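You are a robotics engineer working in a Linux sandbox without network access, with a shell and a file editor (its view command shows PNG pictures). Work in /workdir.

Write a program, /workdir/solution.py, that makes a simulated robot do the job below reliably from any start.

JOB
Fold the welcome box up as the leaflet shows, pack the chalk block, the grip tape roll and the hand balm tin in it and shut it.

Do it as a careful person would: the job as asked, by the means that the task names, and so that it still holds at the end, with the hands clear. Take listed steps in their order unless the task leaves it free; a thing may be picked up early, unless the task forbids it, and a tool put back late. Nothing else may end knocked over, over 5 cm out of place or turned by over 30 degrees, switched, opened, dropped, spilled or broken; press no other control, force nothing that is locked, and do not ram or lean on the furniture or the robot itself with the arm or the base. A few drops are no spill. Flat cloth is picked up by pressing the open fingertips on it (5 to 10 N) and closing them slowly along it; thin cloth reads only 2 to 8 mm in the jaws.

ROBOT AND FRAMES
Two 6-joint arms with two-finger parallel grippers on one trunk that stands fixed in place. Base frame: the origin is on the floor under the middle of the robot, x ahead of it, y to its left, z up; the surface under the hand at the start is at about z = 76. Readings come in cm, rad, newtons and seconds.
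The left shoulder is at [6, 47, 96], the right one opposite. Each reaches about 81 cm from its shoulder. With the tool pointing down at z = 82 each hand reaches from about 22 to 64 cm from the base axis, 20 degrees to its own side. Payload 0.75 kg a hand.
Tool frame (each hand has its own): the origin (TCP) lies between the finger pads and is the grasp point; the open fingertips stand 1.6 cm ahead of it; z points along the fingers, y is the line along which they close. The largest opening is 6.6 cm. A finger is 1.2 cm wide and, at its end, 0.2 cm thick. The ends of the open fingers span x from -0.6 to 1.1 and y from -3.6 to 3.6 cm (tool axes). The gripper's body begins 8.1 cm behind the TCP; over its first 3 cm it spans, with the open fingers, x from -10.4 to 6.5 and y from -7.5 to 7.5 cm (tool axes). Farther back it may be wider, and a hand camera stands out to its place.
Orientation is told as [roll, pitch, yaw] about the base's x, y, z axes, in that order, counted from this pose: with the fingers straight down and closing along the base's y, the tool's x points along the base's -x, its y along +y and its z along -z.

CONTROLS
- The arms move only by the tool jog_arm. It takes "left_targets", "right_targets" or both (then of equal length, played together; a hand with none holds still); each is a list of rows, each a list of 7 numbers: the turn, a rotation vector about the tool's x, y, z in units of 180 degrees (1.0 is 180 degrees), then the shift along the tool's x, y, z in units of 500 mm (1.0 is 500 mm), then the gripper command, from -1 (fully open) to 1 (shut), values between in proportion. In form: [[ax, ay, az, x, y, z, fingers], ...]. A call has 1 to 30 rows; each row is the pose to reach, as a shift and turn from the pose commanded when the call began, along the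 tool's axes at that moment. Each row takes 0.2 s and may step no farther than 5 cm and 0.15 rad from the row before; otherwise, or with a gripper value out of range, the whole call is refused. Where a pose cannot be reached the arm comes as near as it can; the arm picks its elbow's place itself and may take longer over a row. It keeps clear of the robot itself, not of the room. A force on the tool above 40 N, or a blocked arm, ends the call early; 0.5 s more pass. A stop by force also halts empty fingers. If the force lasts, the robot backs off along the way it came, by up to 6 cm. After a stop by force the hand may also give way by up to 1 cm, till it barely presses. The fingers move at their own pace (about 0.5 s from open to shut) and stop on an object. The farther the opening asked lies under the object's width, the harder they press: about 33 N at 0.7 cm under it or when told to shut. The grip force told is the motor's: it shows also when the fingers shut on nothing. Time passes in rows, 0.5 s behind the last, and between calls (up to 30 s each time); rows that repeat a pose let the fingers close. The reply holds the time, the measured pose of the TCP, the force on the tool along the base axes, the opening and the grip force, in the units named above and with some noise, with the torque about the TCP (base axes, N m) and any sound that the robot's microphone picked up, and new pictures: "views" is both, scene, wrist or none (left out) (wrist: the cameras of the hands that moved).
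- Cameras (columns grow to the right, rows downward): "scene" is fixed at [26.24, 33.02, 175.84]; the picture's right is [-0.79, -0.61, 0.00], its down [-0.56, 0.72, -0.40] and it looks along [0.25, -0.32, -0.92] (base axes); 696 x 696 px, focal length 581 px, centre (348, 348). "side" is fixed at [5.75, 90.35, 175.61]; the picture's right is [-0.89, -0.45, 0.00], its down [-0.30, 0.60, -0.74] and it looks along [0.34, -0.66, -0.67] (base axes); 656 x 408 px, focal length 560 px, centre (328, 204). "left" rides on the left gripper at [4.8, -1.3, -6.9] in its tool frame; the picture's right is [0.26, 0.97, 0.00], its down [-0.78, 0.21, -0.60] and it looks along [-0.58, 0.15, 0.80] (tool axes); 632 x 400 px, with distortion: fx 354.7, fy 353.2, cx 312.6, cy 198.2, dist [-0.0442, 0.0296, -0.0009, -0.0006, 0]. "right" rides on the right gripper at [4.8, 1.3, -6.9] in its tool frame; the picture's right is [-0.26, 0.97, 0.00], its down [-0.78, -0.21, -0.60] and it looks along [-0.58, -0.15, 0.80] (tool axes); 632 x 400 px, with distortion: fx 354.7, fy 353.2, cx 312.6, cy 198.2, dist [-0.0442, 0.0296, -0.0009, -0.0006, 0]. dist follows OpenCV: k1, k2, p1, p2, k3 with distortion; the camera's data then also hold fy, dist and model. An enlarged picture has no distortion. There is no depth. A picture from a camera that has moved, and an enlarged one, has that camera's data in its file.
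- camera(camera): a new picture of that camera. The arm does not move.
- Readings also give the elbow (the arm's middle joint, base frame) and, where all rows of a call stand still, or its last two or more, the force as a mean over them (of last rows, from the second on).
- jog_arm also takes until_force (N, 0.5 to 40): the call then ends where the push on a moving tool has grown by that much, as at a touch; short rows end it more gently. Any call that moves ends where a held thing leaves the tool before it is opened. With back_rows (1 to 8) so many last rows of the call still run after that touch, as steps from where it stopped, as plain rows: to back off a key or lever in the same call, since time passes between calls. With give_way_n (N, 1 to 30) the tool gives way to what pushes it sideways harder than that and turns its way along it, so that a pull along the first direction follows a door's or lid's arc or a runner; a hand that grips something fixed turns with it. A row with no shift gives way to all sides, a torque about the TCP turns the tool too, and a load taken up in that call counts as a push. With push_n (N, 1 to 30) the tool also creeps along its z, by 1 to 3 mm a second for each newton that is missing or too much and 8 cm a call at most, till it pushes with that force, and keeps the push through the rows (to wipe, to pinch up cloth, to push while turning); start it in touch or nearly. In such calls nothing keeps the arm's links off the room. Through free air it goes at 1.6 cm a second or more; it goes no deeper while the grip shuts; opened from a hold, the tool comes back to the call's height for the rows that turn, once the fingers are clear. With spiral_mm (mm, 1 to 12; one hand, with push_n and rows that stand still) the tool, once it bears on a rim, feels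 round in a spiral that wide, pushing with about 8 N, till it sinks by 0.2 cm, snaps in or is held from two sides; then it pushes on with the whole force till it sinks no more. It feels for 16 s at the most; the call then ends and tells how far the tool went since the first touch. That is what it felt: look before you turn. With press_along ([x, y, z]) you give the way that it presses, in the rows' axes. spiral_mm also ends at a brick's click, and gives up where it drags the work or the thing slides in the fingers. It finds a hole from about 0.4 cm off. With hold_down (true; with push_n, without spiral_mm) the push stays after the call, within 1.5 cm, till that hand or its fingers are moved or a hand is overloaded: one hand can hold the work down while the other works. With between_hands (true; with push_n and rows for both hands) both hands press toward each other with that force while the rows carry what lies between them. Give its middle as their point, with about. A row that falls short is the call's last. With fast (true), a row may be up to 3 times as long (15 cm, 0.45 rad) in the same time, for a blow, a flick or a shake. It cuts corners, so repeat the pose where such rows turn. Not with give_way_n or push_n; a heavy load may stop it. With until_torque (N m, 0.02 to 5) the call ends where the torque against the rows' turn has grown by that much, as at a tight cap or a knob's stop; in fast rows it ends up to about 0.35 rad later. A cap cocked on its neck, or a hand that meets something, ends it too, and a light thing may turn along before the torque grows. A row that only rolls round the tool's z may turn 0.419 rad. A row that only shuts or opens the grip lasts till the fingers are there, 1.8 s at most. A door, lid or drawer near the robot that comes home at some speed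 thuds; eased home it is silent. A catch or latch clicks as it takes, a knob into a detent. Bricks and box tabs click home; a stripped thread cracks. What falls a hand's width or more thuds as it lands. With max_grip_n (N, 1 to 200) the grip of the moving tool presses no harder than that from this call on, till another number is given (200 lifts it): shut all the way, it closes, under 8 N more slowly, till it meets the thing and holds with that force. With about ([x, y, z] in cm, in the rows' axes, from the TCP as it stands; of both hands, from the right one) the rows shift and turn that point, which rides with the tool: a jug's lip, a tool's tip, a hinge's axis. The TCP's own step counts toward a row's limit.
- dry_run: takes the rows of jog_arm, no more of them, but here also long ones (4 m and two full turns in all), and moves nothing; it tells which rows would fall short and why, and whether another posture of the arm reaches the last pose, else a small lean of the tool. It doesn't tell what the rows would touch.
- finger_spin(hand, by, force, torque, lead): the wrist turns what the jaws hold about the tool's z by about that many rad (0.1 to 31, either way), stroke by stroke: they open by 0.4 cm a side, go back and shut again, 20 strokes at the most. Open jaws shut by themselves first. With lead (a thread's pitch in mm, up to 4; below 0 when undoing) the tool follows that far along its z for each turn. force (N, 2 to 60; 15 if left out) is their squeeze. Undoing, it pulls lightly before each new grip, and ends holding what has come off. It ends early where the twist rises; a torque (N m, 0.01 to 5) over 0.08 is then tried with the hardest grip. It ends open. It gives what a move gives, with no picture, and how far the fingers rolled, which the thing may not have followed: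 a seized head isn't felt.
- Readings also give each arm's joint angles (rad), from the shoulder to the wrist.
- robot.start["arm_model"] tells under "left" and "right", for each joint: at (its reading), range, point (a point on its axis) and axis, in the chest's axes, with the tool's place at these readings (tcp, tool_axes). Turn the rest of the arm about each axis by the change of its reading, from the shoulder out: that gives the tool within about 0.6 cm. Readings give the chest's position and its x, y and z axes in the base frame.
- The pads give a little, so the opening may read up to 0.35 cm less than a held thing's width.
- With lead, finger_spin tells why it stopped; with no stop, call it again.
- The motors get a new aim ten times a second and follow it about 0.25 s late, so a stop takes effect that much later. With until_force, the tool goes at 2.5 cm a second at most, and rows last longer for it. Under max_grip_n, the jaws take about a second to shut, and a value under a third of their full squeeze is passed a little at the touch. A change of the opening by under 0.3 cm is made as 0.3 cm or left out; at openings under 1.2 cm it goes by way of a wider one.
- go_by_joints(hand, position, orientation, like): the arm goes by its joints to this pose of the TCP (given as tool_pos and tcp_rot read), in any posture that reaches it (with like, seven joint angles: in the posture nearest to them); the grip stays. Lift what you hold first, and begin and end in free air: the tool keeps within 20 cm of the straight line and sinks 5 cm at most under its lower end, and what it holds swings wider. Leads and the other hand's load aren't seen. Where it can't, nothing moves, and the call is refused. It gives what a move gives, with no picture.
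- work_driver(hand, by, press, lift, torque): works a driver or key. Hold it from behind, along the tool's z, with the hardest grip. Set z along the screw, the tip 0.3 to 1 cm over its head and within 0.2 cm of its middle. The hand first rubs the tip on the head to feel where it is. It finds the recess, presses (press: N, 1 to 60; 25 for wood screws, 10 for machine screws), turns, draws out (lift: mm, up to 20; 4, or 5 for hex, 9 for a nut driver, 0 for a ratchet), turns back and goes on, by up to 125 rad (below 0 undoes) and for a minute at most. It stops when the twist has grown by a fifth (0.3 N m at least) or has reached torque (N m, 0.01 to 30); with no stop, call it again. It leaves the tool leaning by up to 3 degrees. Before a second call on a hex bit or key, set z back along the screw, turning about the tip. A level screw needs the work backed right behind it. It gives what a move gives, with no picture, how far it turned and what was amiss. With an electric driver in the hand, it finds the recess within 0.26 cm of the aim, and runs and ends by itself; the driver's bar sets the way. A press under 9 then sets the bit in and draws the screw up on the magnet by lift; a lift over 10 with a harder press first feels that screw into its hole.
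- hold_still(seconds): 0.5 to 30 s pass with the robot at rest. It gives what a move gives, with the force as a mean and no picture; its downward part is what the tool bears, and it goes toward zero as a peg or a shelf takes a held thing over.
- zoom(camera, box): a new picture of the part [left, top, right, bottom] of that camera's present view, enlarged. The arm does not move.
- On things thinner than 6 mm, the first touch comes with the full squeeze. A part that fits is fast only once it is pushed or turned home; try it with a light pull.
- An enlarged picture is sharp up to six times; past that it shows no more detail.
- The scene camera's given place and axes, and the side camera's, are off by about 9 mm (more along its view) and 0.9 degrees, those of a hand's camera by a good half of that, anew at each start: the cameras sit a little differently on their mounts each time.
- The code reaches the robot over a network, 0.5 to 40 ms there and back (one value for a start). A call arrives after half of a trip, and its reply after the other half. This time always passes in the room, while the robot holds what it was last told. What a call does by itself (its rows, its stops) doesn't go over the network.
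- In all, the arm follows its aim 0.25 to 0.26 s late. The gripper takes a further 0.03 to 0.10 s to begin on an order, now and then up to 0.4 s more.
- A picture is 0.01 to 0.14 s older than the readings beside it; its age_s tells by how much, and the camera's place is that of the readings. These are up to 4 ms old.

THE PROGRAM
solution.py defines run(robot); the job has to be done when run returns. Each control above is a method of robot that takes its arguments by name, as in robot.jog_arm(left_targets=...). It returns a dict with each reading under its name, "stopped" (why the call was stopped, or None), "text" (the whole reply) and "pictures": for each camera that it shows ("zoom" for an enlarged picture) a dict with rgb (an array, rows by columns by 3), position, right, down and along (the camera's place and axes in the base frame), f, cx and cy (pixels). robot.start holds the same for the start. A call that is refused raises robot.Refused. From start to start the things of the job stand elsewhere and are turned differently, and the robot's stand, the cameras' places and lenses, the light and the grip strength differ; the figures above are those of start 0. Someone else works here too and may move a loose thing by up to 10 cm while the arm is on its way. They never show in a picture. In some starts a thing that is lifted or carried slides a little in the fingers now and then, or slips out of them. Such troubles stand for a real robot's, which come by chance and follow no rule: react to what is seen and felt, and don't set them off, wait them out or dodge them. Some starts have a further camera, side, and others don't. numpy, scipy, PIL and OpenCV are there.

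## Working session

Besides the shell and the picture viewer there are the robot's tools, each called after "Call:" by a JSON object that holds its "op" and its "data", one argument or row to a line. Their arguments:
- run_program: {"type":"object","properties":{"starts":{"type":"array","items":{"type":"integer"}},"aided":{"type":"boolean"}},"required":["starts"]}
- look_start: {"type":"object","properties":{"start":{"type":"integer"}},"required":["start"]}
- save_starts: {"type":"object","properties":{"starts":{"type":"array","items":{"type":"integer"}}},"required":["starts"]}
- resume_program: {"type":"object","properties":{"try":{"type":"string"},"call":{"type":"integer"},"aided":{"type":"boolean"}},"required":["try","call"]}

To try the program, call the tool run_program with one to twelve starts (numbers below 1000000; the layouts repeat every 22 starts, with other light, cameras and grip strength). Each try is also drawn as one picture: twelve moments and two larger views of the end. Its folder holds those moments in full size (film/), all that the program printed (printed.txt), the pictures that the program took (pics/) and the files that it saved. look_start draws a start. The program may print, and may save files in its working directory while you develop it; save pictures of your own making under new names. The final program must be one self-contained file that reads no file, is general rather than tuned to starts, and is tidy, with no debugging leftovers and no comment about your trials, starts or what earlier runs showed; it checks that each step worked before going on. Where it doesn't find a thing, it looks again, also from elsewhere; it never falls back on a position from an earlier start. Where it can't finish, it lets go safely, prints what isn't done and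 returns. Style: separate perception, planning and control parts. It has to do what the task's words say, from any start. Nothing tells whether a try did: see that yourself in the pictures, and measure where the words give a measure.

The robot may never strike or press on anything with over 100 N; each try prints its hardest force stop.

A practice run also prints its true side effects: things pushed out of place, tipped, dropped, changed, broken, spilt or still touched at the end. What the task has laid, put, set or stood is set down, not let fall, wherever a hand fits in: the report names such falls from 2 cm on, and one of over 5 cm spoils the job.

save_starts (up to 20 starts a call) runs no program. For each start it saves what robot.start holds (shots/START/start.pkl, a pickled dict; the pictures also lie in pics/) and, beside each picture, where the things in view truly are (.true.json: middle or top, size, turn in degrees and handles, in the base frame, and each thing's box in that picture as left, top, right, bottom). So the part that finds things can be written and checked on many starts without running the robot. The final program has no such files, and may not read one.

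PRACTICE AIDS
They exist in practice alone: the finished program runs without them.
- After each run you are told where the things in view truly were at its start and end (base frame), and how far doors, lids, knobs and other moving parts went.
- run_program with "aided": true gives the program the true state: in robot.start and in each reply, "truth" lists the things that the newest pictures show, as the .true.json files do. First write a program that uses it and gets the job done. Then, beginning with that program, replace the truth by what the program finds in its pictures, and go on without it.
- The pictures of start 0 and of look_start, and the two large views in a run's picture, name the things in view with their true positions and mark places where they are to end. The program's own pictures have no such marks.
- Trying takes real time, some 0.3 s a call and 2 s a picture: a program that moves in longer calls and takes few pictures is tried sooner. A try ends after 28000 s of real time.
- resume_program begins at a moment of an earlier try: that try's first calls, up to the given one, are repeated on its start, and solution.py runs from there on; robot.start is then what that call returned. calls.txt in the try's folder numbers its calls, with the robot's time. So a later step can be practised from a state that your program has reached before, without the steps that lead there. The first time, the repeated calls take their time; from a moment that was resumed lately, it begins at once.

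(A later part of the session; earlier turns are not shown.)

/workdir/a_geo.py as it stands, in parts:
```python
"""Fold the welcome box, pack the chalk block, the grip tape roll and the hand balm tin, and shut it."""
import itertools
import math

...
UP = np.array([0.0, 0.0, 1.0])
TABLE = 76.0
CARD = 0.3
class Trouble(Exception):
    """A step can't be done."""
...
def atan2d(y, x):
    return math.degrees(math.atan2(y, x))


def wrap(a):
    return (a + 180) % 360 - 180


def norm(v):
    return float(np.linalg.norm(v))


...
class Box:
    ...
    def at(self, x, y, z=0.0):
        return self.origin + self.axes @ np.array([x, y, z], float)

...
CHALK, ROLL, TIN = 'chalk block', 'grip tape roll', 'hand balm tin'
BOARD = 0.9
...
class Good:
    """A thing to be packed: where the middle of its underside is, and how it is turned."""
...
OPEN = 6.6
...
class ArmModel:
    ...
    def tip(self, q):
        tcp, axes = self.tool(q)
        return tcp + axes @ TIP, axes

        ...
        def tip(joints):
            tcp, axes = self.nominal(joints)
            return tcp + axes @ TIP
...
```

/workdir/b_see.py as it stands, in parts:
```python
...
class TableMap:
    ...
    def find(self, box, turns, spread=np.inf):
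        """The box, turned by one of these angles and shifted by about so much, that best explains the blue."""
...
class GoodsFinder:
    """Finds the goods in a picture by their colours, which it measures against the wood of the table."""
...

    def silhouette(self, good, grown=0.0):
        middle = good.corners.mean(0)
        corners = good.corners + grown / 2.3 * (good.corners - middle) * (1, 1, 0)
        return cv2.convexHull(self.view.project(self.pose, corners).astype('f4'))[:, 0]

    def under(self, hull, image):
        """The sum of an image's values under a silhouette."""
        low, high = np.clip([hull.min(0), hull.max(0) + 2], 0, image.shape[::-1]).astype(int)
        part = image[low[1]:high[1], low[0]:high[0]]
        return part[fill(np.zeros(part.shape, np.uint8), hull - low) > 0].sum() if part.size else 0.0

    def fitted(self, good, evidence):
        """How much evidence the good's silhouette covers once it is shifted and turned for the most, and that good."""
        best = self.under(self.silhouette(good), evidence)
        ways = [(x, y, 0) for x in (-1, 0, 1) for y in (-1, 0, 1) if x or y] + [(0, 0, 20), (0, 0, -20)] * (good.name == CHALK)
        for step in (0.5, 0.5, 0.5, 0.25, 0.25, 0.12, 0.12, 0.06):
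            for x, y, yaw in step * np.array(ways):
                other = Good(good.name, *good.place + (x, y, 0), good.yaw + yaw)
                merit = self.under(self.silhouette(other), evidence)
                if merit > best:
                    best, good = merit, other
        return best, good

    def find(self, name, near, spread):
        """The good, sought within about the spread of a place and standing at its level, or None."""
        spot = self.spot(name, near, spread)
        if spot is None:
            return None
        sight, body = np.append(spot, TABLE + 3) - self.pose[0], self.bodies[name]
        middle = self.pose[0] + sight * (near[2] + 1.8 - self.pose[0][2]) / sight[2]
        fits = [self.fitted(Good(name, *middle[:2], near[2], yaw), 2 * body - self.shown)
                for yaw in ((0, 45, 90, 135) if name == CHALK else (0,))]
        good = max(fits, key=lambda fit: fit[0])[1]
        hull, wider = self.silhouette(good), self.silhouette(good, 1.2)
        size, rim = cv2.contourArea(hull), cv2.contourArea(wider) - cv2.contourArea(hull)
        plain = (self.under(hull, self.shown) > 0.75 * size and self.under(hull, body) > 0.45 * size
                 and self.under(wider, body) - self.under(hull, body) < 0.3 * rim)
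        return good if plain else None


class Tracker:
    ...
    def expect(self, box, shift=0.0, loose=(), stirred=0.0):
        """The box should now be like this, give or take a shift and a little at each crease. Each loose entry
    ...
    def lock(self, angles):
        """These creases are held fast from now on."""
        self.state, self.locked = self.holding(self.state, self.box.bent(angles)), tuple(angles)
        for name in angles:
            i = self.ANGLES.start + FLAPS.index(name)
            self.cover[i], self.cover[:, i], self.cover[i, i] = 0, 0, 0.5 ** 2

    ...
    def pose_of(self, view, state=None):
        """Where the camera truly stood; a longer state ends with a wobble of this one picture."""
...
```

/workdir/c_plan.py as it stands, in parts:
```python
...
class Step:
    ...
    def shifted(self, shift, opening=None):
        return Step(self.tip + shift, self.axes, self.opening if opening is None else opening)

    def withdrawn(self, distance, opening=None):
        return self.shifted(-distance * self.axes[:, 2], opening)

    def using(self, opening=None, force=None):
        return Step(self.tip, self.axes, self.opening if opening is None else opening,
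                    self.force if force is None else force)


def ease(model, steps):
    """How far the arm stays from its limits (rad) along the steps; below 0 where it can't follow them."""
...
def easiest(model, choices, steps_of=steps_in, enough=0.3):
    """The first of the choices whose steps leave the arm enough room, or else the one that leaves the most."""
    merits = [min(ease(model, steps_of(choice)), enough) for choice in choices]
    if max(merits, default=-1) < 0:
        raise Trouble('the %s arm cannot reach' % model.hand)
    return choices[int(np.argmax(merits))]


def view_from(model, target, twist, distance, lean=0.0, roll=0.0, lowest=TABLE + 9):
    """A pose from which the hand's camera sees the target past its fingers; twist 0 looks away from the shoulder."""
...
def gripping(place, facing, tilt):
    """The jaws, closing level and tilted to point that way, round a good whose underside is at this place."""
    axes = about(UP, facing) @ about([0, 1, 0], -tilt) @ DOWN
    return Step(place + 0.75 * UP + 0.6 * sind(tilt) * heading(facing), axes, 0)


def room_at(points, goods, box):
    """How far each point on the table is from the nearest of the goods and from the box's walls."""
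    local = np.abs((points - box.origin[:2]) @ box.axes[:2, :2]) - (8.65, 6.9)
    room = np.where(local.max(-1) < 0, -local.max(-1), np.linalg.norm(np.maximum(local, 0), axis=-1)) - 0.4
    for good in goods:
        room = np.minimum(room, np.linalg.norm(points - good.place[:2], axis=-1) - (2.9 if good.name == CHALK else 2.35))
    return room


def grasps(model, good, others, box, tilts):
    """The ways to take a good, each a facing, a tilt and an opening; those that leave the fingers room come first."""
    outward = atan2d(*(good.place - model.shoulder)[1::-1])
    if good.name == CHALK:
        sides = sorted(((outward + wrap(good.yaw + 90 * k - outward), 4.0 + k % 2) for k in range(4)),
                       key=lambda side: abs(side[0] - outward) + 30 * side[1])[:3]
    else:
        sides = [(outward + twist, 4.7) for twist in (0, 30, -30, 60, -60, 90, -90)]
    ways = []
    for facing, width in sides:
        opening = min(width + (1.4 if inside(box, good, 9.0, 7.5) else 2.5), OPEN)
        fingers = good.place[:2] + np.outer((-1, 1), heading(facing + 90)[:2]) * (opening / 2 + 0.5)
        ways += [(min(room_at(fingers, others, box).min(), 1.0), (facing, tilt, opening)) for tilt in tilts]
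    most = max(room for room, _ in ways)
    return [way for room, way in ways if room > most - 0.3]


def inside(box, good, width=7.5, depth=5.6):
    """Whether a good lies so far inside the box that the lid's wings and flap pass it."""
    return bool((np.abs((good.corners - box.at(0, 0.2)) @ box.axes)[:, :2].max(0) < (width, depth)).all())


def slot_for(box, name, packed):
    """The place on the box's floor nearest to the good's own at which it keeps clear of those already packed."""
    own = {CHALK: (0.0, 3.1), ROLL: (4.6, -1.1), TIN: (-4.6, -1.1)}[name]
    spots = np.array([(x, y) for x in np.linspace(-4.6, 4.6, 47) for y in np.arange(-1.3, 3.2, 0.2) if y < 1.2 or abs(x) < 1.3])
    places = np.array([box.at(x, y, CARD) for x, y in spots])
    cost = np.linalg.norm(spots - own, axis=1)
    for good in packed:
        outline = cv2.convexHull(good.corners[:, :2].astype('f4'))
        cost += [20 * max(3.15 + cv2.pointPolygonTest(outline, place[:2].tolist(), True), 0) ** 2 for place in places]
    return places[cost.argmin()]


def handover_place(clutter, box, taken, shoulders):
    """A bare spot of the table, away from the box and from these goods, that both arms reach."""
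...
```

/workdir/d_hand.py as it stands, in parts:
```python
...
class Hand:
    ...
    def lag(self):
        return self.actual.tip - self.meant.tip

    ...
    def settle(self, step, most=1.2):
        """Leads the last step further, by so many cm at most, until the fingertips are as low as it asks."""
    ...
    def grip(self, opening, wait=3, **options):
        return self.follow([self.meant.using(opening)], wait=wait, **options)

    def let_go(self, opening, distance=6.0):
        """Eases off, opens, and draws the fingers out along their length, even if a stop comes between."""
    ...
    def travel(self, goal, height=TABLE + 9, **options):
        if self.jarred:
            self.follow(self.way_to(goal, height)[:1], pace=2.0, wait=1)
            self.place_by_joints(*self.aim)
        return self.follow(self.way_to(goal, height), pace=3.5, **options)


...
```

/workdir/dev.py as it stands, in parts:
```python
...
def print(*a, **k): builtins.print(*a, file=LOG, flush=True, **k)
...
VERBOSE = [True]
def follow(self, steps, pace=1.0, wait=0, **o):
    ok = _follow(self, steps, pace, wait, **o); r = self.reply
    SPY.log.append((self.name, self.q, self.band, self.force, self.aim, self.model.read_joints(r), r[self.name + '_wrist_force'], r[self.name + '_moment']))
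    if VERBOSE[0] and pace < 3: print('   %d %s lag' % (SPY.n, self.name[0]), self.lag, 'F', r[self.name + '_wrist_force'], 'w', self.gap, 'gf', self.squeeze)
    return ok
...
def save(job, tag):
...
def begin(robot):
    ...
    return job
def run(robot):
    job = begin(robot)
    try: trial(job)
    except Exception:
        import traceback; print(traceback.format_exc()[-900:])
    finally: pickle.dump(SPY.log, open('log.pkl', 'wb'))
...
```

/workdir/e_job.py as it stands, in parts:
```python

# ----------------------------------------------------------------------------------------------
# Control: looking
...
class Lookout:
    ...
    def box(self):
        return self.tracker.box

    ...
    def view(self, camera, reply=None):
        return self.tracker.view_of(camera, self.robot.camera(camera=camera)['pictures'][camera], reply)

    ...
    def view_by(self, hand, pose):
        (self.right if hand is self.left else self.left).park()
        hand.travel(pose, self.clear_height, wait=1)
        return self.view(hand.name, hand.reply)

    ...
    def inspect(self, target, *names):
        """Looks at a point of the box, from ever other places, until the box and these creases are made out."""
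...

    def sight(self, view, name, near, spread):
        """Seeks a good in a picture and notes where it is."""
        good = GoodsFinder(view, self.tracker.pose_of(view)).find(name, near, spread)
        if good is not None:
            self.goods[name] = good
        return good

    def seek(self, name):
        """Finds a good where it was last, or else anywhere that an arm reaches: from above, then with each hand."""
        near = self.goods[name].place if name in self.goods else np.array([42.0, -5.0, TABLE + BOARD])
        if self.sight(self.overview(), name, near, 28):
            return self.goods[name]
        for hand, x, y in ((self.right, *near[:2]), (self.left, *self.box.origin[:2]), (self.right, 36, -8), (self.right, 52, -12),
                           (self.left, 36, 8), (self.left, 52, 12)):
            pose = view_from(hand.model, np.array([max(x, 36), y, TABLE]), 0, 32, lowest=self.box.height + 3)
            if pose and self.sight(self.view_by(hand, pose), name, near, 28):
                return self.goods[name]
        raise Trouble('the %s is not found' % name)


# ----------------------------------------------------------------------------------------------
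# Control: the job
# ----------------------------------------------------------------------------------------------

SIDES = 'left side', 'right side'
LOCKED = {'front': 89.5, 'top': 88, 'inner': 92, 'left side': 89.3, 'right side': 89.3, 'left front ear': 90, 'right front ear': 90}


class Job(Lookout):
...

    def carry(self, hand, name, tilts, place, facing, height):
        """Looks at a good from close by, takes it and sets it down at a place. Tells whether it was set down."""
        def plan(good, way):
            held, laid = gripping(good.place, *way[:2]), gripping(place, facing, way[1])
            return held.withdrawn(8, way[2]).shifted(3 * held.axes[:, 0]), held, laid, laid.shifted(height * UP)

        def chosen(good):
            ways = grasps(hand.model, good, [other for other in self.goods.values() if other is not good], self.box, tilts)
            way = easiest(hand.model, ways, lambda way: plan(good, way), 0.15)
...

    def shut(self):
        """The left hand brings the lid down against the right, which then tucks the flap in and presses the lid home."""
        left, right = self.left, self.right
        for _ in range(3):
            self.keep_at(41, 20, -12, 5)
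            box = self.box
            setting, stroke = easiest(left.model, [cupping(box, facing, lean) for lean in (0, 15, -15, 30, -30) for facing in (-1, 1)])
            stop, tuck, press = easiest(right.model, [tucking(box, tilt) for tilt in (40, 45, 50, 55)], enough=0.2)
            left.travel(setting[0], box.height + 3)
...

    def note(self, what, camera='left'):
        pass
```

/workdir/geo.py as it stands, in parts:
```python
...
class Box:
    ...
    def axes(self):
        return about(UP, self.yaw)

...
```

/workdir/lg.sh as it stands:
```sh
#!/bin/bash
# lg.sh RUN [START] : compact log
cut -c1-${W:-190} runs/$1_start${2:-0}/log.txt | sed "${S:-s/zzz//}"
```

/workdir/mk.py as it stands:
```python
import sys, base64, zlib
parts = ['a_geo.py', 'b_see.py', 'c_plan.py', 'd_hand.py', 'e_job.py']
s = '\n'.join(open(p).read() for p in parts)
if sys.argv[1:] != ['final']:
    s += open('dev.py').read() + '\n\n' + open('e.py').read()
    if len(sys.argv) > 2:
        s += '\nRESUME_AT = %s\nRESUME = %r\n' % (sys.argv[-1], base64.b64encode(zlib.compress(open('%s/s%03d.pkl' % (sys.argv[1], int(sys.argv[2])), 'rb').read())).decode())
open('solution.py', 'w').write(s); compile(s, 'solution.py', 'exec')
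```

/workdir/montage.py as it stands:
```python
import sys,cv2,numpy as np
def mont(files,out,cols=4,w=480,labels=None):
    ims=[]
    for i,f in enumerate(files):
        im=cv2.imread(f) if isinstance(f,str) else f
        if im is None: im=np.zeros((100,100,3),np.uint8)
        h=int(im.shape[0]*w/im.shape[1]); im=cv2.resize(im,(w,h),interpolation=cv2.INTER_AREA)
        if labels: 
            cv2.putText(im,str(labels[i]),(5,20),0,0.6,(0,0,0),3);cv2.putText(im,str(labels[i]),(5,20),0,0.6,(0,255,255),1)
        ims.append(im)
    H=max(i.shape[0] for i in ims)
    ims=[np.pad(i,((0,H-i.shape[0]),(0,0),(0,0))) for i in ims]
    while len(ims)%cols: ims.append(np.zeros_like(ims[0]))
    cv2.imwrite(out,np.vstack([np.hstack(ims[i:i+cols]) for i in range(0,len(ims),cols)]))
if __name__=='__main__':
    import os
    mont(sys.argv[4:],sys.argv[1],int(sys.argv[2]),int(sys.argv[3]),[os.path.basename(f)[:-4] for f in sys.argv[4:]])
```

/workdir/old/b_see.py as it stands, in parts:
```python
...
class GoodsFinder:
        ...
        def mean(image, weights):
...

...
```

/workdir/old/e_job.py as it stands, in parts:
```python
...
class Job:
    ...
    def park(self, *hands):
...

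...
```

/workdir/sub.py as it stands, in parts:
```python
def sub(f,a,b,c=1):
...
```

```bash
cd /workdir && W=200 ./lg.sh 065 | sed -n 12,22p; sed -n 636,648p runs/065_start0/calls.txt | cut -c1-260; ls runs/065_start0/film runs/065_start0/pics | tr '\n' ' '; python3 montage.py v/m.png 3 520 runs/065_start0/g635c.jpg runs/065_start0/g638c.jpg runs/065_start0/g641c.jpg runs/065_start0/g648c.jpg runs/065_start0/g651c.jpg runs/065_start0/k669.jpg
```

```text
   607 r lag [ 0.02 -0.03  0.1 ] F [7.9, 13.4, -6.8] w 4.93 gf 0.0
   608 r lag [-0.09 -0.05  0.05] F [-0.3, -3.0, -7.2] w 4.93 gf 0.0
613 sight left chalk [32.72 -0.38 76.  ] 29 box [ -4.61 -17.53] | true [32.0, -0.2, 77.4] -151.0 
   614 l lag [-0.14 -0.06  0.14] F [-6.4, 12.3, 3.2] w 6.59 gf 0.1
   615 l lag [-0.06 -0.35  0.11] F [-0.9, 0.9, 3.5] w 0.0 gf 20.5
   616 l lag [-0.01 -0.23  0.23] F [1.4, -2.2, -6.7] w 6.59 gf 0.0
   617 l lag [ 0.02  0.04 -0.07] F [7.3, -13.6, -5.3] w 6.59 gf 0.0
620 sight scene chalk [29.99  4.07 76.  ] 30 box [ -8.56 -14.11] | true [29.3, 4.2, 77.4] -151.0 
623 sight left chalk [30.03  4.   76.  ] 30 box [ -8.49 -14.17] | true [29.3, 4.2, 77.4] -151.0 
   624 l lag [0.09 0.   0.13] F [-6.1, 10.9, 4.4] w 6.59 gf 0.1
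   625 l lag [ 0.21 -0.11  0.07] F [-2.9, 6.3, 4.0] w 4.93 gf 12.7
636 1492.8 s jog_arm
637 1495.4 s go_by_joints
638 1495.5 s camera
639 1502.2 s jog_arm
640 1504.2 s jog_arm
641 1504.2 s camera
642 1509.7 s jog_arm
643 1514.4 s jog_arm
644 1516.2 s jog_arm
645 1518.2 s jog_arm
646 1519.9 s jog_arm
647 1522.5 s go_by_joints
648 1522.5 s camera
runs/065_start0/film: 00_1395s.png 01_1395s.png 02_1395s.png 03_1404s.png 04_1460s.png 05_1495s.png 06_1495s.png 07_1523s.png 08_1543s.png 09_1593s.png 10_1593s.png 11_1615s.png  runs/065_start0/pics: 657_left.json 657_left.png 658_scene.json 658_scene.png 659_left.json 659_left.png 664_scene.json 664_scene.png 667_right.json 667_right.png 670_right.json 670_right.png 673_right.json 673_right.png 681_left.json 681_left.png 688_scene.json 688_scene.png 691_left.json 691_left.png 694_left.json 694_left.png 697_left.json 697_left.png 702_left.json 702_left.png 703_left.json 703_left.png 706_scene.json 706_scene.png 709_left.json 709_left.png 716_scene.json 716_scene.png 719_left.json 719_left.png 725_scene.json 725_scene.png 728_left.json 728_left.png 731_left.json 731_left.png 737_left.json 737_left.png 742_left.json 742_left.png 744_left.json 744_left.png 747_left.json 747_left.png 750_scene.json 750_scene.png 752_left.json 752_left.png 754_left.json 754_left.png 756_left.json 756_left.png 759_left.json 759_left.png 
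```

View /workdir/v/m.png

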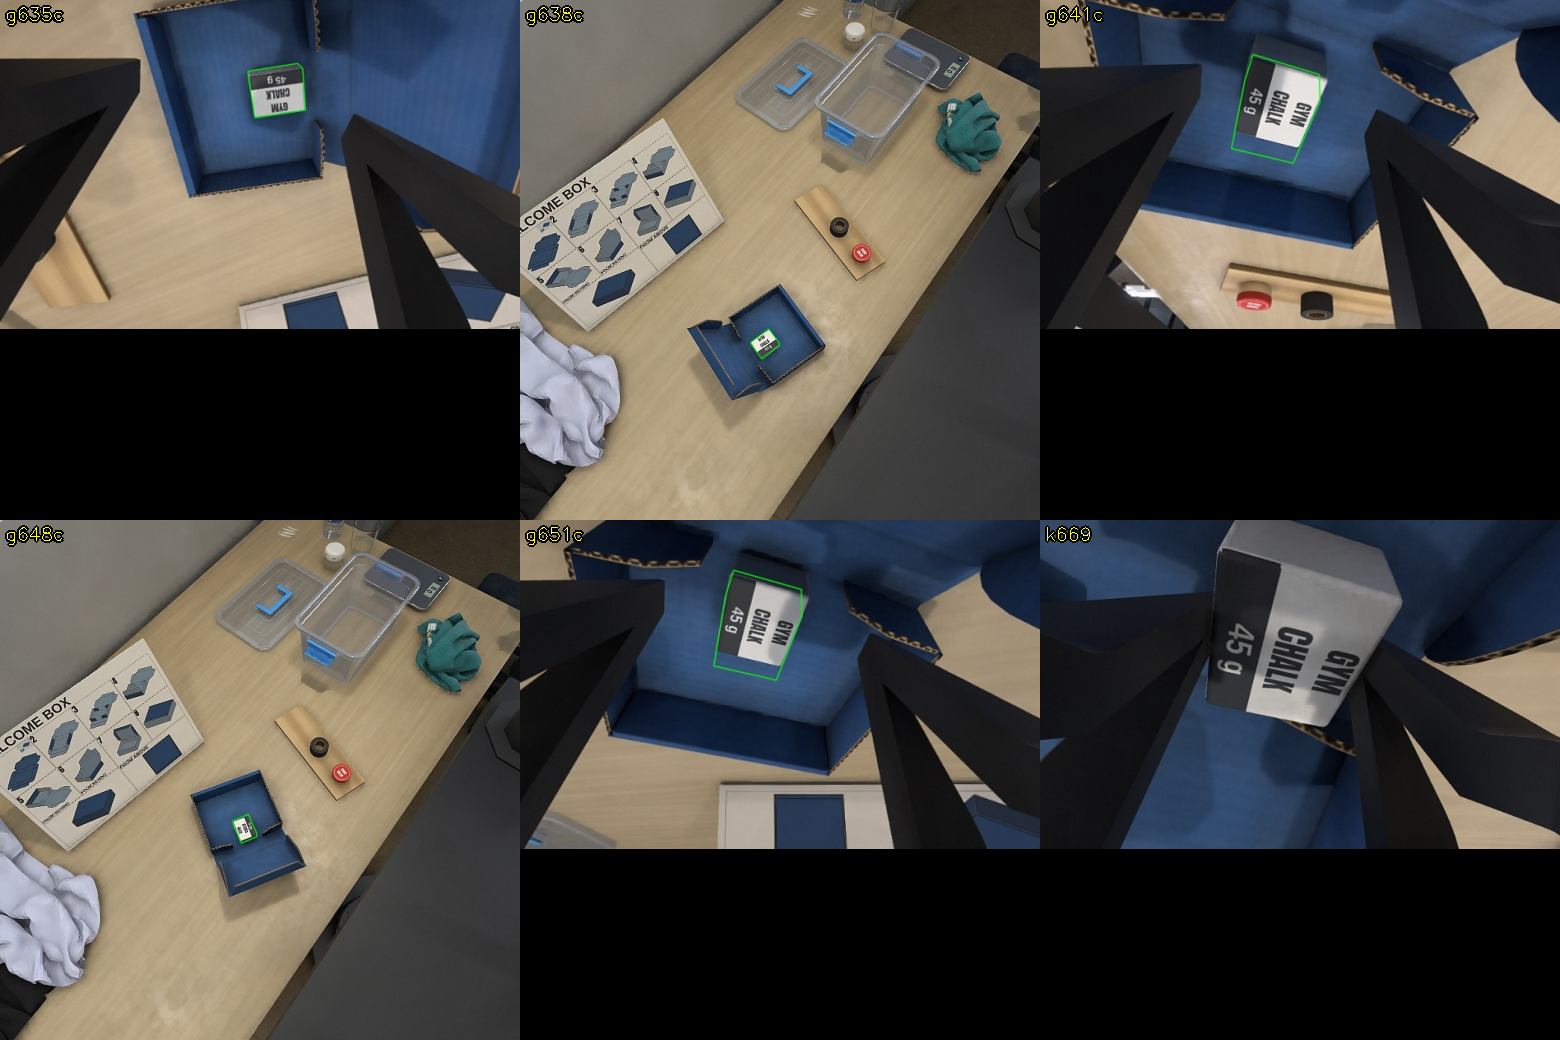

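```bash
cd /workdir && python3 - <<'E'
from sub import sub
# planning
sub('c_plan.py','''    outward = atan2d(*(good.place - model.shoulder)[1::-1])
    if good.name == CHALK:
        sides = sorted(((outward + wrap(good.yaw + 90 * k - outward), 4.0 + k % 2) for k in range(4)),
                       key=lambda side: abs(side[0] - outward) + 30 * side[1])[:3]
    else:
        sides = [(outward + twist, 4.7) for twist in (0, 30, -30, 60, -60, 90, -90)]
    ways = []
    for facing, width in sides:
        opening = min(width + (1.4 if inside(box, good, 9.0, 7.5) else 2.5), OPEN)
''','''    boxed = over_box(box, good)
    outward, most = (box.yaw, 45) if boxed else (atan2d(*(good.place - model.shoulder)[1::-1]), 135)
    if good.name == CHALK:
        sides = sorted(((wrap(good.yaw + 90 * k - outward), 4.0 + k % 2) for k in range(4)),
                       key=lambda side: abs(side[0]) + 30 * side[1])
    else:
        sides = [(twist, 4.7) for twist in (0, 30, -30, 60, -60, 90, -90)]
    ways = []
    for facing, width in [(outward + twist, width) for twist, width in sides if abs(twist) <= most]:
        opening = min(width + (1.4 if boxed else 2.5), OPEN)
''')
sub('c_plan.py','''    most = max(room for room, _ in ways)
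    return [way for room, way in ways if room > most - 0.3]
''','''    return [way for room, way in ways if room > max(ways)[0] - 0.3]
''')
sub('c_plan.py','''def inside(box, good, width=7.5, depth=5.6):
    """Whether a good lies so far inside the box that the lid's wings and flap pass it."""
    return bool((np.abs((good.corners - box.at(0, 0.2)) @ box.axes)[:, :2].max(0) < (width, depth)).all())
''','''def over_box(box, good):
    return bool((np.abs((good.place - box.origin) @ box.axes)[:2] < (8.65, 7.16)).all())


def packed(box, good):
    """Whether a good lies so far inside the box that the lid's wings and flap pass it."""
    return bool((np.abs((good.corners - box.at(0, 0.7)) @ box.axes)[:, :2].max(0) < (7.6, 5.6)).all())
''')
sub('c_plan.py','def slot_for(box, name, packed):','def slot_for(box, name, others):')
sub('c_plan.py','keeps clear of those already packed.','keeps clear of the others.')
sub('c_plan.py','''{CHALK: (0.0, 3.1), ROLL: (4.6, -1.1), TIN: (-4.6, -1.1)}''','''{CHALK: (0.0, 2.9), ROLL: (4.6, -1.3), TIN: (-4.6, -1.3)}''')
sub('c_plan.py','''    for good in packed:
''','''    for good in others:
''')
# perception: the top face counts twice
sub('b_see.py','''    def silhouette(self, good, grown=0.0):
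        middle = good.corners.mean(0)
        corners = good.corners + grown / 2.3 * (good.corners - middle) * (1, 1, 0)
        return cv2.convexHull''','''    def silhouette(self, corners, grown=0.0):
        corners = corners + grown / 2.3 * (corners - corners.mean(0)) * (1, 1, 0)
        return cv2.convexHull''')
sub('b_see.py','''        """How much evidence the good's silhouette covers once it is shifted and turned for the most, and that good."""
        best = self.under(self.silhouette(good), evidence)
''','''        """How much evidence the good and its top cover once it is shifted and turned for the most, and that good."""
        def covered(corners):
            return sum(self.under(self.silhouette(part), evidence) for part in (corners, corners[len(corners) // 2:]))

        best = covered(good.corners)
''')
sub('b_see.py','merit = self.under(self.silhouette(other), evidence)','merit = covered(other.corners)')
sub('b_see.py','self.silhouette(good), self.silhouette(good, 1.2)','self.silhouette(good.corners), self.silhouette(good.corners, 1.2)')
s=open('e_job.py').read()
a=s.index("    def carry(self"); b=s.index("    def shut(self):")
s=s[:a]+'''    def others(self, name):
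        return [good for good in self.goods.values() if good.name != name]

    def carry(self, hand, name, tilts, place, facing, height):
        """Looks at a good from close by, takes it and sets it down at a place. Tells whether it was set down."""
        was = self.goods[name]
        way = easiest(hand.model, grasps(hand.model, was, self.others(name), self.box, tilts),
                      lambda way: carrying(was.place, place, facing, height, *way), 0.15)
        good = self.sight(self.view_by(hand, carrying(was.place, place, facing, height, *way)[0]), name, was.place, 12)
        if good is None or norm(good.place - was.place) > 2.5:
            return False
        turned, opening = wrap(4 * (good.yaw - was.yaw)) / 4 * (name == CHALK), way[2]
        _, held, above, laid = carrying(good.place, place, facing, height, way[0] + turned, *way[1:])
        hand.follow([held.withdrawn(5, opening), held.using(opening)], wait=1)
        if hand.lag[2] < 0.8 and hand.grip(0, wait=6, max_grip_n=15) and hand.gap > 2.0:
            self.note('taken', hand.name)
            self.goods[name] = Good(name, *(good.place + place) / 2)
            if hand.travel(above, above.tip[2]) and hand.gap > 2.0:
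                hand.follow([laid], pace=0.8, wait=1)
                hand.settle(laid)
                self.note('laid', hand.name)
                self.goods[name], opening = Good(name, *place, facing + 90 * (hand.gap > 4.4)), hand.gap + 1.0
                hand.grip(opening)
                hand.let_go(opening, 7)
                return True
        hand.let_go(opening, 7)
        return False

    def pack(self, name):
        """The left hand packs a good; what lies beyond its reach the right hand brings nearer first."""
        left, right = self.left, self.right
        for _ in range(8):
            good, others = self.goods[name], self.others(name)
            if packed(self.box, good):
                return
            if max(ease(left.model, [gripping(good.place, *way[:2]).withdrawn(back) for back in (0, 8)])
                   for way in grasps(left.model, good, others, self.box, (10, 25))) < 0.12:
                spot = handover_place(self.clutter, self.box, others + [good], (left.model.shoulder, right.model.shoulder))
                if self.carry(right, name, (10, 20, 30, 40), spot, atan2d(*(spot - left.model.shoulder)[1::-1]) + 90, 4.6):
                    continue
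            else:
                slot = slot_for(self.box, name, [other for other in others if over_box(self.box, other)])
                if self.carry(left, name, (10, 18, 25), slot, self.box.yaw, 5.6):
                    self.tracker.expect(self.box, 0.5, stirred=1.0)
                    self.inspect(self.box.at(0, 1))
                    if self.sight(self.view('left', left.reply), name, slot, 9):
                        continue
            self.seek(name)
        raise Trouble('the %s is not in the box' % name)

    def pack_all(self):
        self.seek(*Good.SHAPES)
        for name in Good.SHAPES:
            self.pack(name)

'''+s[b:]
a=s.index("    def sight(self"); b=s.index("# ------",a)
s=s[:a]+'''    def sight(self, view, name, near, spread):
        """Seeks a good in a picture and notes where it is. Unless it stays near where it was, it may lie on the
        board or on the table."""
        finder = GoodsFinder(view, self.tracker.pose_of(view))
        good = finder.find(name, near, spread)
        if good and name in self.goods and (over_box(self.box, good) or norm(good.place - near) > 2.5):
            level = TABLE + (CARD if over_box(self.box, good) else BOARD / 2 * (near[2] > TABLE))
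            good = finder.find(name, np.append(near[:2], level), spread)
        if good:
            self.goods[name] = good
        return good

    def seek(self, *names):
        """Finds goods where they were last, or else anywhere that an arm reaches: from above, then with each hand."""
        overview = self.overview()
        for name in names:
            near = self.goods[name].place if name in self.goods else np.array([42.0, -5.0, TABLE + BOARD])
            spots = ((self.right, *near[:2]), (self.left, *self.box.origin[:2]), (self.right, 36, -8), (self.right, 52, -12),
                     (self.left, 36, 8), (self.left, 52, 12))
            poses = [(hand, view_from(hand.model, np.array([max(x, 36), y, TABLE]), 0, 32, lowest=self.box.height + 3))
                     for hand, x, y in spots]
            views = itertools.chain([overview], (self.view_by(hand, pose) for hand, pose in poses if pose))
            if not any(self.sight(view, name, near, 28) for view in views):
                raise Trouble('the %s is not found' % name)


'''+s[b:]
s=s.replace('''    def note(self, what, camera='left'):
        pass''','''    def recover(self):
        """Lets go of everything and finds out afresh how the box lies."""
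        for hand in (self.left, self.right):
            if not hand.parked and hand.aim:
                hand.let_go(min(hand.gap + 1.5, OPEN))
        self.tracker.expect(self.box, 1.5, stirred=4.0)
        self.inspect(self.box.at(0, 0))

    def attempt(self, stage):
        """Does a stage of the job, beginning it again after trouble; returns what kept it from being done, if anything."""
        trouble = None
        for _ in range(3):
            try:
                if trouble and self.clutter is not None:
                    self.recover()
                return stage()
            except (Trouble, self.robot.Refused) as new:
                trouble = new
                self.note('TROUBLE %s' % new)
        return trouble

    def withdraw(self):
        for hand in (self.left, self.right):
            with contextlib.suppress(Trouble, self.robot.Refused):
                if not hand.parked and hand.aim and hand.squeeze > 3:
                    hand.let_go(OPEN)
                hand.park()

    def note(self, what, camera='left'):
        pass


def run(robot):
    job = Job(robot)
    stages = [('finding the blank', job.find_blank), ('folding up the sides', job.fold_sides),
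              ('folding in the ears', job.fold_ears), ('folding up the front wall', job.fold_front),
              ('rolling the inner wall over', job.roll_over), ("creasing the lid's wings and flap", job.fold_lid_flaps),
              ('folding up the back wall', job.raise_back), ('packing the goods', job.pack_all), ('shutting the box', job.shut)]
    while stages:
        trouble = job.attempt(stages[0][1])
        if trouble:
            print('Stopped, as %s. Not done: %s.' % (trouble, '; '.join(what for what, _ in stages)))
            break
        stages.pop(0)
    job.withdraw()
''')
open('e_job.py','w').write(s)
sub('a_geo.py','import itertools\n','import contextlib\nimport itertools\n')
sub('c_plan.py','''def room_at(points''','''def carrying(start, place, facing, height, grip_facing, tilt, opening):
    """The steps from which a good is looked at, at which it is taken, to which it is carried, and at which it is laid."""
    held, laid = gripping(start, grip_facing, tilt), gripping(place, facing, tilt)
    return (held.withdrawn(8, opening).shifted(3 * held.axes[:, 0]), held, laid.shifted((TABLE + height - place[2]) * UP),
            laid.using(force=-2 * UP))


def room_at(points''')
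sub('dev.py','''def run(robot):
    job = begin(robot)''','''_run = run
def whole(job):
    global Job
    cls = Job; Job = lambda robot: job
    try: _run(job.robot)
    finally: Job = cls
def run(robot):
    job = begin(robot)''')
E
cat > e.py <<'E'
def trial(job):
    VERBOSE[0] = True
    job.tracker.lock(LOCKED)
    job.pack_all(); save(job, 'packed')
    job.keep_at = lambda *a: None
    job.shut(); overview(job)
E
cat t_goods.py | head -40; python3 t_goods.py 2>&1 | tail -12; python3 mk.py runs/060_start0 589
```

```text
from t_data import *
import solution as S, time
np.set_printoptions(precision=1,suppress=True,linewidth=200)
ims=[]
for s in range(22):
  st,g=load(s); out='%2d'%s
  for cam in ('scene','right'):
    p=st['pictures'][cam]; T={t['name']:t for t in json.load(open('shots/%d/pics/000_%s.true.json'%(s,cam)))['things'] if 'box' in t}
    v=S.View(p)
    if cam=='right':
        m=S.ArmModel('right',st); v.hide_fingers(v.given,m.read_pose(st),6.6)
    t0=time.time(); F=S.GoodsFinder(v,v.given); out+=' | '+cam[0]; im=v.rgb[:,:,::-1].copy(); us=[]
    for n in (S.CHALK,S.ROLL,S.TIN):
        r=F.find(n,np.array([42,-5.]),30)
        if r is None: out+=' %s:%s'%(n[0],'MISS' if n in T else '-'); continue
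        d=r.place[:2]-g[n]['centre'][:2] if n in g else np.array([9,9.])
        out+=' %s:%s%s%s'%(n[0],d,'' if r.place[2]>76.5 else 'L','%d'%S.wrap(2*(r.yaw-g[n]['yaw'])).__truediv__(2) if n==S.CHALK and n in g else '')
        h=cv2.convexHull(v.project(v.given,r.corners).astype('f4')); cv2.polylines(im,[np.round(h*16).astype('i4')],True,(0,255,0),1,cv2.LINE_AA,4); us.append(h.mean((0,1)))
    c=np.mean(us,0) if us else (300,200); w=170 if cam=='scene' else 260
    im=cv2.resize(cv2.getRectSubPix(im,(w,w),(float(c[0]),float(c[1]))),(200,200),interpolation=cv2.INTER_AREA); cv2.putText(im,str(s),(5,20),0,.7,(0,255,255),2); ims.append(im)
  print(out,'%.1f'%(time.time()-t0))
ims+= [np.zeros_like(ims[0])]*4
cv2.imwrite('v/m.png',np.vstack([np.hstack(ims[i:i+8]) for i in range(0,48,8)]))
Traceback (most recent call last):
  File "/workdir/t_goods.py", line 14, in <module>
    r=F.find(n,np.array([42,-5.]),30)
  File "/workdir/solution.py", line 609, in find
    middle = self.pose[0] + sight * (near[2] + 1.8 - self.pose[0][2]) / sight[2]
                                     ~~~~^^^
IndexError: index 2 is out of bounds for axis 0 with size 2
```

Call:
{"op": "resume_program", "data": {
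  "try": "runs/060_start0",
  "call": 589,
  "aided": true
}}

```text
start 0: the program ran to its end; ended at 1747 s after 168 calls; force stops 1, the hardest at 40 N; side effects: none; picture: runs/066_start0/film.png
truly, at the start (base frame, cm): welcome box middle [43.4, 12.1, 76.1], turned -54.0 degrees; chalk block middle [54.4, -19.2, 78.3], turned 165.0 degrees; welcome box inside top [43.6, 12.2, 76.3], turned -54.0 degrees; grip tape roll middle [45.9, -16.3, 78.1], turned 161.0 degrees; hand balm tin middle [37.3, -13.4, 78.1], turned 161.0 degrees; welcome box left front ear middle [29.4, 15.1, 76.1], turned to -0.0 degrees (shut 90.0, open 0.0); welcome box inner wall middle [31.9, 3.6, 76.1], turned to 0.0 degrees (shut 90.0, open 0.0); welcome box wall top middle [33.9, 5.1, 76.1], turned to 0.0 degrees (shut 90.0, open 0.0); goods board middle [45.9, -16.3, 76.4], turned 161.0 degrees; welcome box front wall middle [35.9, 6.6, 76.1], turned to -0.0 degrees (shut 90.0, open 0.0); welcome box right front ear middle [42.1, -2.3, 76.1], turned to -0.0 degrees (shut 90.0, open 0.0); welcome box left side middle [37.0, 20.8, 76.1], turned to 0.0 degrees (shut 90.0, open 0.0); table box left latch middle [58.7, -32.7, 87.9], turned to 148.0 degrees (shut 0.0, open 150.0); welcome box right side middle [49.8, 3.4, 76.1], turned to -0.0 degrees (shut 90.0, open 0.0); welcome box left back ear middle [44.5, 26.3, 76.1], turned to 0.0 degrees (shut 90.0, open 0.0); welcome box back wall middle [51.0, 17.6, 76.1], turned to -0.0 degrees (shut 90.0, open 0.0)
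truly, at the end (base frame, cm): welcome box middle [43.9, 16.2, 76.1], turned -17.0 degrees; chalk block middle [44.5, 19.3, 77.7], turned -108.0 degrees; welcome box inside top [43.9, 16.4, 76.3], turned -17.0 degrees; grip tape roll middle [46.5, 14.2, 78.6], turned -107.0 degrees; hand balm tin middle [38.8, 16.6, 77.5], turned -171.0 degrees; welcome box lid flap middle [45.6, 21.8, 93.3], turned to 52.8 degrees (shut 90.0, open 0.0); welcome box left lid wing middle [38.2, 25.3, 86.0], turned to 92.4 degrees (shut 90.0, open 0.0); welcome box lid middle [46.4, 24.5, 86.0], turned to 50.8 degrees (shut 90.0, open 0.0); welcome box wall top middle [41.8, 9.7, 80.4], turned to 91.0 degrees (shut 90.0, open 0.0); welcome box right lid wing middle [53.6, 20.5, 86.0], turned to 96.7 degrees (shut 90.0, open 0.0); welcome box left side middle [35.6, 18.8, 78.3], turned to 89.2 degrees (shut 90.0, open 0.0); welcome box left front ear middle [36.1, 11.5, 78.3], turned to 89.5 degrees (shut 90.0, open 0.0); welcome box left back ear middle [40.0, 24.8, 78.3], turned to 86.0 degrees (shut 90.0, open 0.0); welcome box inner wall middle [41.9, 10.1, 78.3], turned to 88.1 degrees (shut 90.0, open 0.0); welcome box front wall middle [41.7, 9.4, 78.3], turned to 89.3 degrees (shut 90.0, open 0.0); welcome box back wall middle [46.4, 24.4, 77.8], turned to 50.2 degrees (shut 90.0, open 0.0)
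truly, parts that move: welcome box left front ear turns from 90 (shut) to 0 (open) degrees: -0 at the start, -0 to 89.5 on the way, 89.5 at the end; welcome box inner wall turns from 90 (shut) to 0 (open) degrees: 0 at the start, 0 to 93.9 on the way, 88.1 at the end; welcome box wall top turns from 90 (shut) to 0 (open) degrees: 0 at the start, 0 to 91 on the way, 91 at the end; welcome box front wall turns from 90 (shut) to 0 (open) degrees: -0 at the start, -0 to 90.6 on the way, 89.3 at the end; welcome box right front ear turns from 90 (shut) to 0 (open) degrees: -0 at the start, -0 to -0 on the way, -0 at the end; welcome box left side turns from 90 (shut) to 0 (open) degrees: 0 at the start, 0 to 89.2 on the way, 89.2 at the end; table box left latch turns from 0 (shut) to 150 (open) degrees: 148 at the start, 148 to 148 on the way, 148 at the end; welcome box right side turns from 90 (shut) to 0 (open) degrees: -0 at the start, -0 to 89.2 on the way, 89.2 at the end
```

```bash
cd /workdir && W=200 S='s/[rl][fb]e=[0-9?]* *//g;s/\(front\|[lr][sw]\|top\|inner\)=[0-9?]* *//g' ./lg.sh 066 | grep -v ' lag ' | tail -n +8
```

```text
616 sight left chalk [32.91  0.12 76.  ] 30 box [ -4.58 -16.99] | true [32.2, 0.2, 77.4] -150.0 
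623 sight scene chalk [30.29  4.51 76.  ] 30 box [ -8.41 -13.6 ] | true [29.5, 4.5, 77.4] -150.0 
626 sight left chalk [30.2   4.45 76.  ] 30 box [ -8.47 -13.68] | true [29.5, 4.5, 77.4] -150.0 
629 note taken [41.7, 15.0, 76.1] -17.0 0 back=46 lid=21
633 note laid [41.7, 15.0, 76.1] -17.0 0 back=46 lid=21 
638 t1494 see left ok [178 185] [ 42.4  15.  -17.6] back=45 lid=22 flap=53 | true [41.6, 15.1] -17.0  flap=52 lid=21 
639 sight left chalk [42.99 17.95 76.3 ] 73 box [-0.3   3.05] | true [42.3, 18.1, 77.7] -107.0 
644 sight right grip  [ 46.41 -16.53  76.9 ] 0 box [ 13.41 -28.77] | true [45.9, -16.3, 78.1] 161.0 
647 note taken [41.6, 15.1, 76.1] -17.0 0 back=46
650 note laid [41.6, 15.1, 76.1] -17.0 0 back=46 
658 sight left grip  [31.79  1.05 76.  ] 0 box [ -5.85 -16.46] | true [32.3, -0.1, 77.2] 154.0 
  >> 660 stopped in row 5 (left hand): the held thing left the tool; the commanded pose is now the measured one
665 sight scene grip  [33.4  -1.62 76.  ] 0 box [ -3.51 -18.51] | true [32.7, -1.7, 77.2] 149.0 
668 sight left grip  [32.25 -0.66 76.  ] 0 box [ -4.9  -17.94] | true [32.7, -1.7, 77.2] 149.0 
671 note taken [41.6, 15.1, 76.1] -17.0 0 back=46 
  >> 673 stopped in row 6 (left hand): the held thing left the tool; the commanded pose is now the measured one
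675 note laid [42.1, 14.6, 76.1] -17.0 0 back=45 lid=20 
682 t1589 see left ok [168 179] [ 42.9  14.5 -17.2] back=44 lid=21 flap=53 | true [42.2, 14.6] -17.0  flap=52 lid=20 
683 sight left grip  [48.94 11.29 76.3 ] 0 box [ 6.73 -1.26] | true [48.0, 11.6, 78.5] -117.0 90
685 sight left grip  [49.66 11.14 76.3 ] 0 box [ 7.46 -1.19] | true [48.0, 11.6, 78.5] -117.0 90
688 note taken [42.4, 14.5, 76.1] -17.0 0 back=45 lid=20 
691 note laid [42.4, 14.5, 76.1] -17.0 0 back=45 lid=20 
696 t1611 see left ok [176 185] [ 43.1  14.4 -17.2] back=44 lid=21 flap=53 | true [42.4, 14.5] -17.0  flap=52 lid=20 
697 sight left grip  [45.69 12.3  76.3 ] 0 box [ 3.12 -1.24] | true [44.8, 12.6, 78.6] -106.0 90
702 sight right hand  [ 37.98 -13.55  76.9 ] 0 box [  3.38 -28.22] | true [37.3, -13.4, 78.1] 161.0 
705 note taken [42.4, 14.5, 76.1] -17.0 0 back=45
708 note laid [42.4, 14.5, 76.1] -17.0 0 back=45 
716 sight left hand  [32.6 -0.  76. ] 0 box [ -5.76 -16.86] | true [31.9, 0.1, 77.2] 146.0 
719 note taken [42.4, 14.5, 76.1] -17.0 0 back=45 
722 note laid [42.4, 14.5, 76.1] -17.0 0 back=45 lid=20 
727 t1676 see left ok [141 147] [ 43.1  14.4 -17.1] back=44 lid=21 flap=53 | true [42.4, 14.5] -17.0  flap=52 lid=20 
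728 sight left hand  [38.  14.8 76.3] 0 box [-4.96 -1.12] | true [37.3, 14.9, 77.5] -171.0 
== SAVED 728 packed
735 note lid 62 [42.3, 14.4, 76.1] -17.0 0 back=91 lid=63 flap=52 
738 note on flap [42.2, 14.3, 76.1] -17.0 0 flap=60 back=91 lid=65 
740 note flap in [42.4, 14.9, 76.2] -17.0 0 flap=88 back=85 lid=76 
742 note flap down [42.5, 15.0, 76.1] -17.0 0 flap=98 back=85 lid=75 
745 note off [42.8, 14.2, 76.1] -17.0 0 flap=54 lid=69 back=91 
  >> 748 stopped in row 2 (right hand): the force on the tool passed its limit at 40 N (the readings are from after the stop); the commanded pose is now the measured one
749 note pressed [43.8, 16.2, 76.1] -17.0 0 flap=40 lid=88 back=87 
757 t1747 see left ok [161 178] [ 44.6  16.1 -17.5] back=50 lid=52 flap=87 | true [43.9, 16.2] -17.0  flap=53 lid=51 
Traceback (most recent call last):
  File "solution.py", line 1857, in run
    try: trial(job)
         ~~~~~^^^^^
  File "solution.py", line 1910, in trial
    job.shut(); overview(job)
    ~~~~~~~~^^
  File "solution.py", line 1709, in shut
    self.inspect(box.at(0, 0, 4), 'lid')
    ~~~~~~~~~~~~^^^^^^^^^^^^^^^^^^^^^^^^
  File "solution.py", line 1883, in inspect
    _inspect(self, *a, **k); save(self, None)
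                             ~~~~^^^^^^^^^^^^
  File "solution.py", line 1828, in save
    pickle.dump([plain(o) for o in (job, job.left, job.right, job.left.model, job.right.model, job.tracker)], open('s%03d.pkl' % SPY.n, 'wb'))
    ~~~~~~~~~~~^^^^^^^^^^^^^^^^^^^^^^^^^^^^^^^^^^^^^^^^^^^^^^^^^^^^^^^^^^^^^^^^^^^^^^^^^^^^^^^^^^^^^^^^^^^^^^^^^^^^^^^^^^^^^^^^^^^^^^^^^^^^^^^
AttributeError: Can't get local object 'trial.<locals>.<lambda>'
```

```bash
cd /workdir/runs/066_start0 && python3 ../../montage.py ../../v/m.png 3 520 g644g.jpg g658g.jpg g668g.jpg k671.jpg g683g.jpg g716h.jpg; cd ../..; W=120 ./lg.sh 066 | sed -n '/^658/,/^682/p'
```

```text
658 sight left grip  [31.79  1.05 76.  ] 0 box [ -5.85 -16.46] | true [32.3, -0.1, 77.2] 154.0 
   659 l lag [-0.02 -0.04  0.12] F [-6.0, 11.8, 4.2] w 6.59 gf 0.1
  >> 660 stopped in row 5 (left hand): the held thing left the tool; the commanded pose is now the measured one
   660 l lag [0. 0. 0.] F [-0.8, 0.1, 0.6] w 1.37 gf 0.1
   661 l lag [-0.   -0.06 -0.09] F [1.9, -4.6, -6.4] w 6.55 gf 0.1
   662 l lag [-0.16  0.11 -0.4 ] F [7.9, -13.3, -4.2] w 6.55 gf 0.1
665 sight scene grip  [33.4  -1.62 76.  ] 0 box [ -3.51 -18.51] | true [32.7, -1.7, 77.2] 149.0 
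668 sight left grip  [32.25 -0.66 76.  ] 0 box [ -4.9  -17.94] | true [32.7, -1.7, 77.2] 149.0 
   669 l lag [-0.05 -0.05  0.07] F [-7.3, 11.2, 4.7] w 6.55 gf 0.1
   670 l lag [ 0.06 -0.21  0.12] F [-3.8, 10.9, 3.5] w 3.38 gf 13.0
671 note taken [41.6, 15.1, 76.1] -17.0 0 front=89 top=85 inner=94 ls=89 rs=89 lbe=85 back=46 rbe=85 lw=94
  >> 673 stopped in row 6 (left hand): the held thing left the tool; the commanded pose is now the measured one
   673 l lag [0. 0. 0.] F [3.7, -3.5, 0.2] w 0.0 gf 23.1
   674 l lag [ 0.08 -0.08  0.61] F [-11.8, 12.1, 18.4] w 0.0 gf 23.4
675 note laid [42.1, 14.6, 76.1] -17.0 0 rs=89 inner=94 front=89 top=85 rbe=85 back=45 ls=89 lbe=85 rw=98 lid=20 lw=94
   676 l lag [ 0.12 -0.11  0.63] F [0.1, -0.3, 0.4] w 1.01 gf 0.0
   677 l lag [ 0.05 -0.18  0.06] F [11.0, -9.8, -5.6] w 1.01 gf 0.1
   678 l lag [-0.29  0.08 -0.6 ] F [2.4, -2.1, -6.6] w 1.01 gf 0.0
   679 l lag [-0.18 -0.28 -0.23] F [0.1, -0.2, -7.8] w 1.01 gf 0.1
682 t1589 see left ok [168 179] [ 42.9  14.5 -17.2] front=90 top=88 inner=92 back=44 lid=21 flap=53 ls=89 lfe=90 lbe=85 
```

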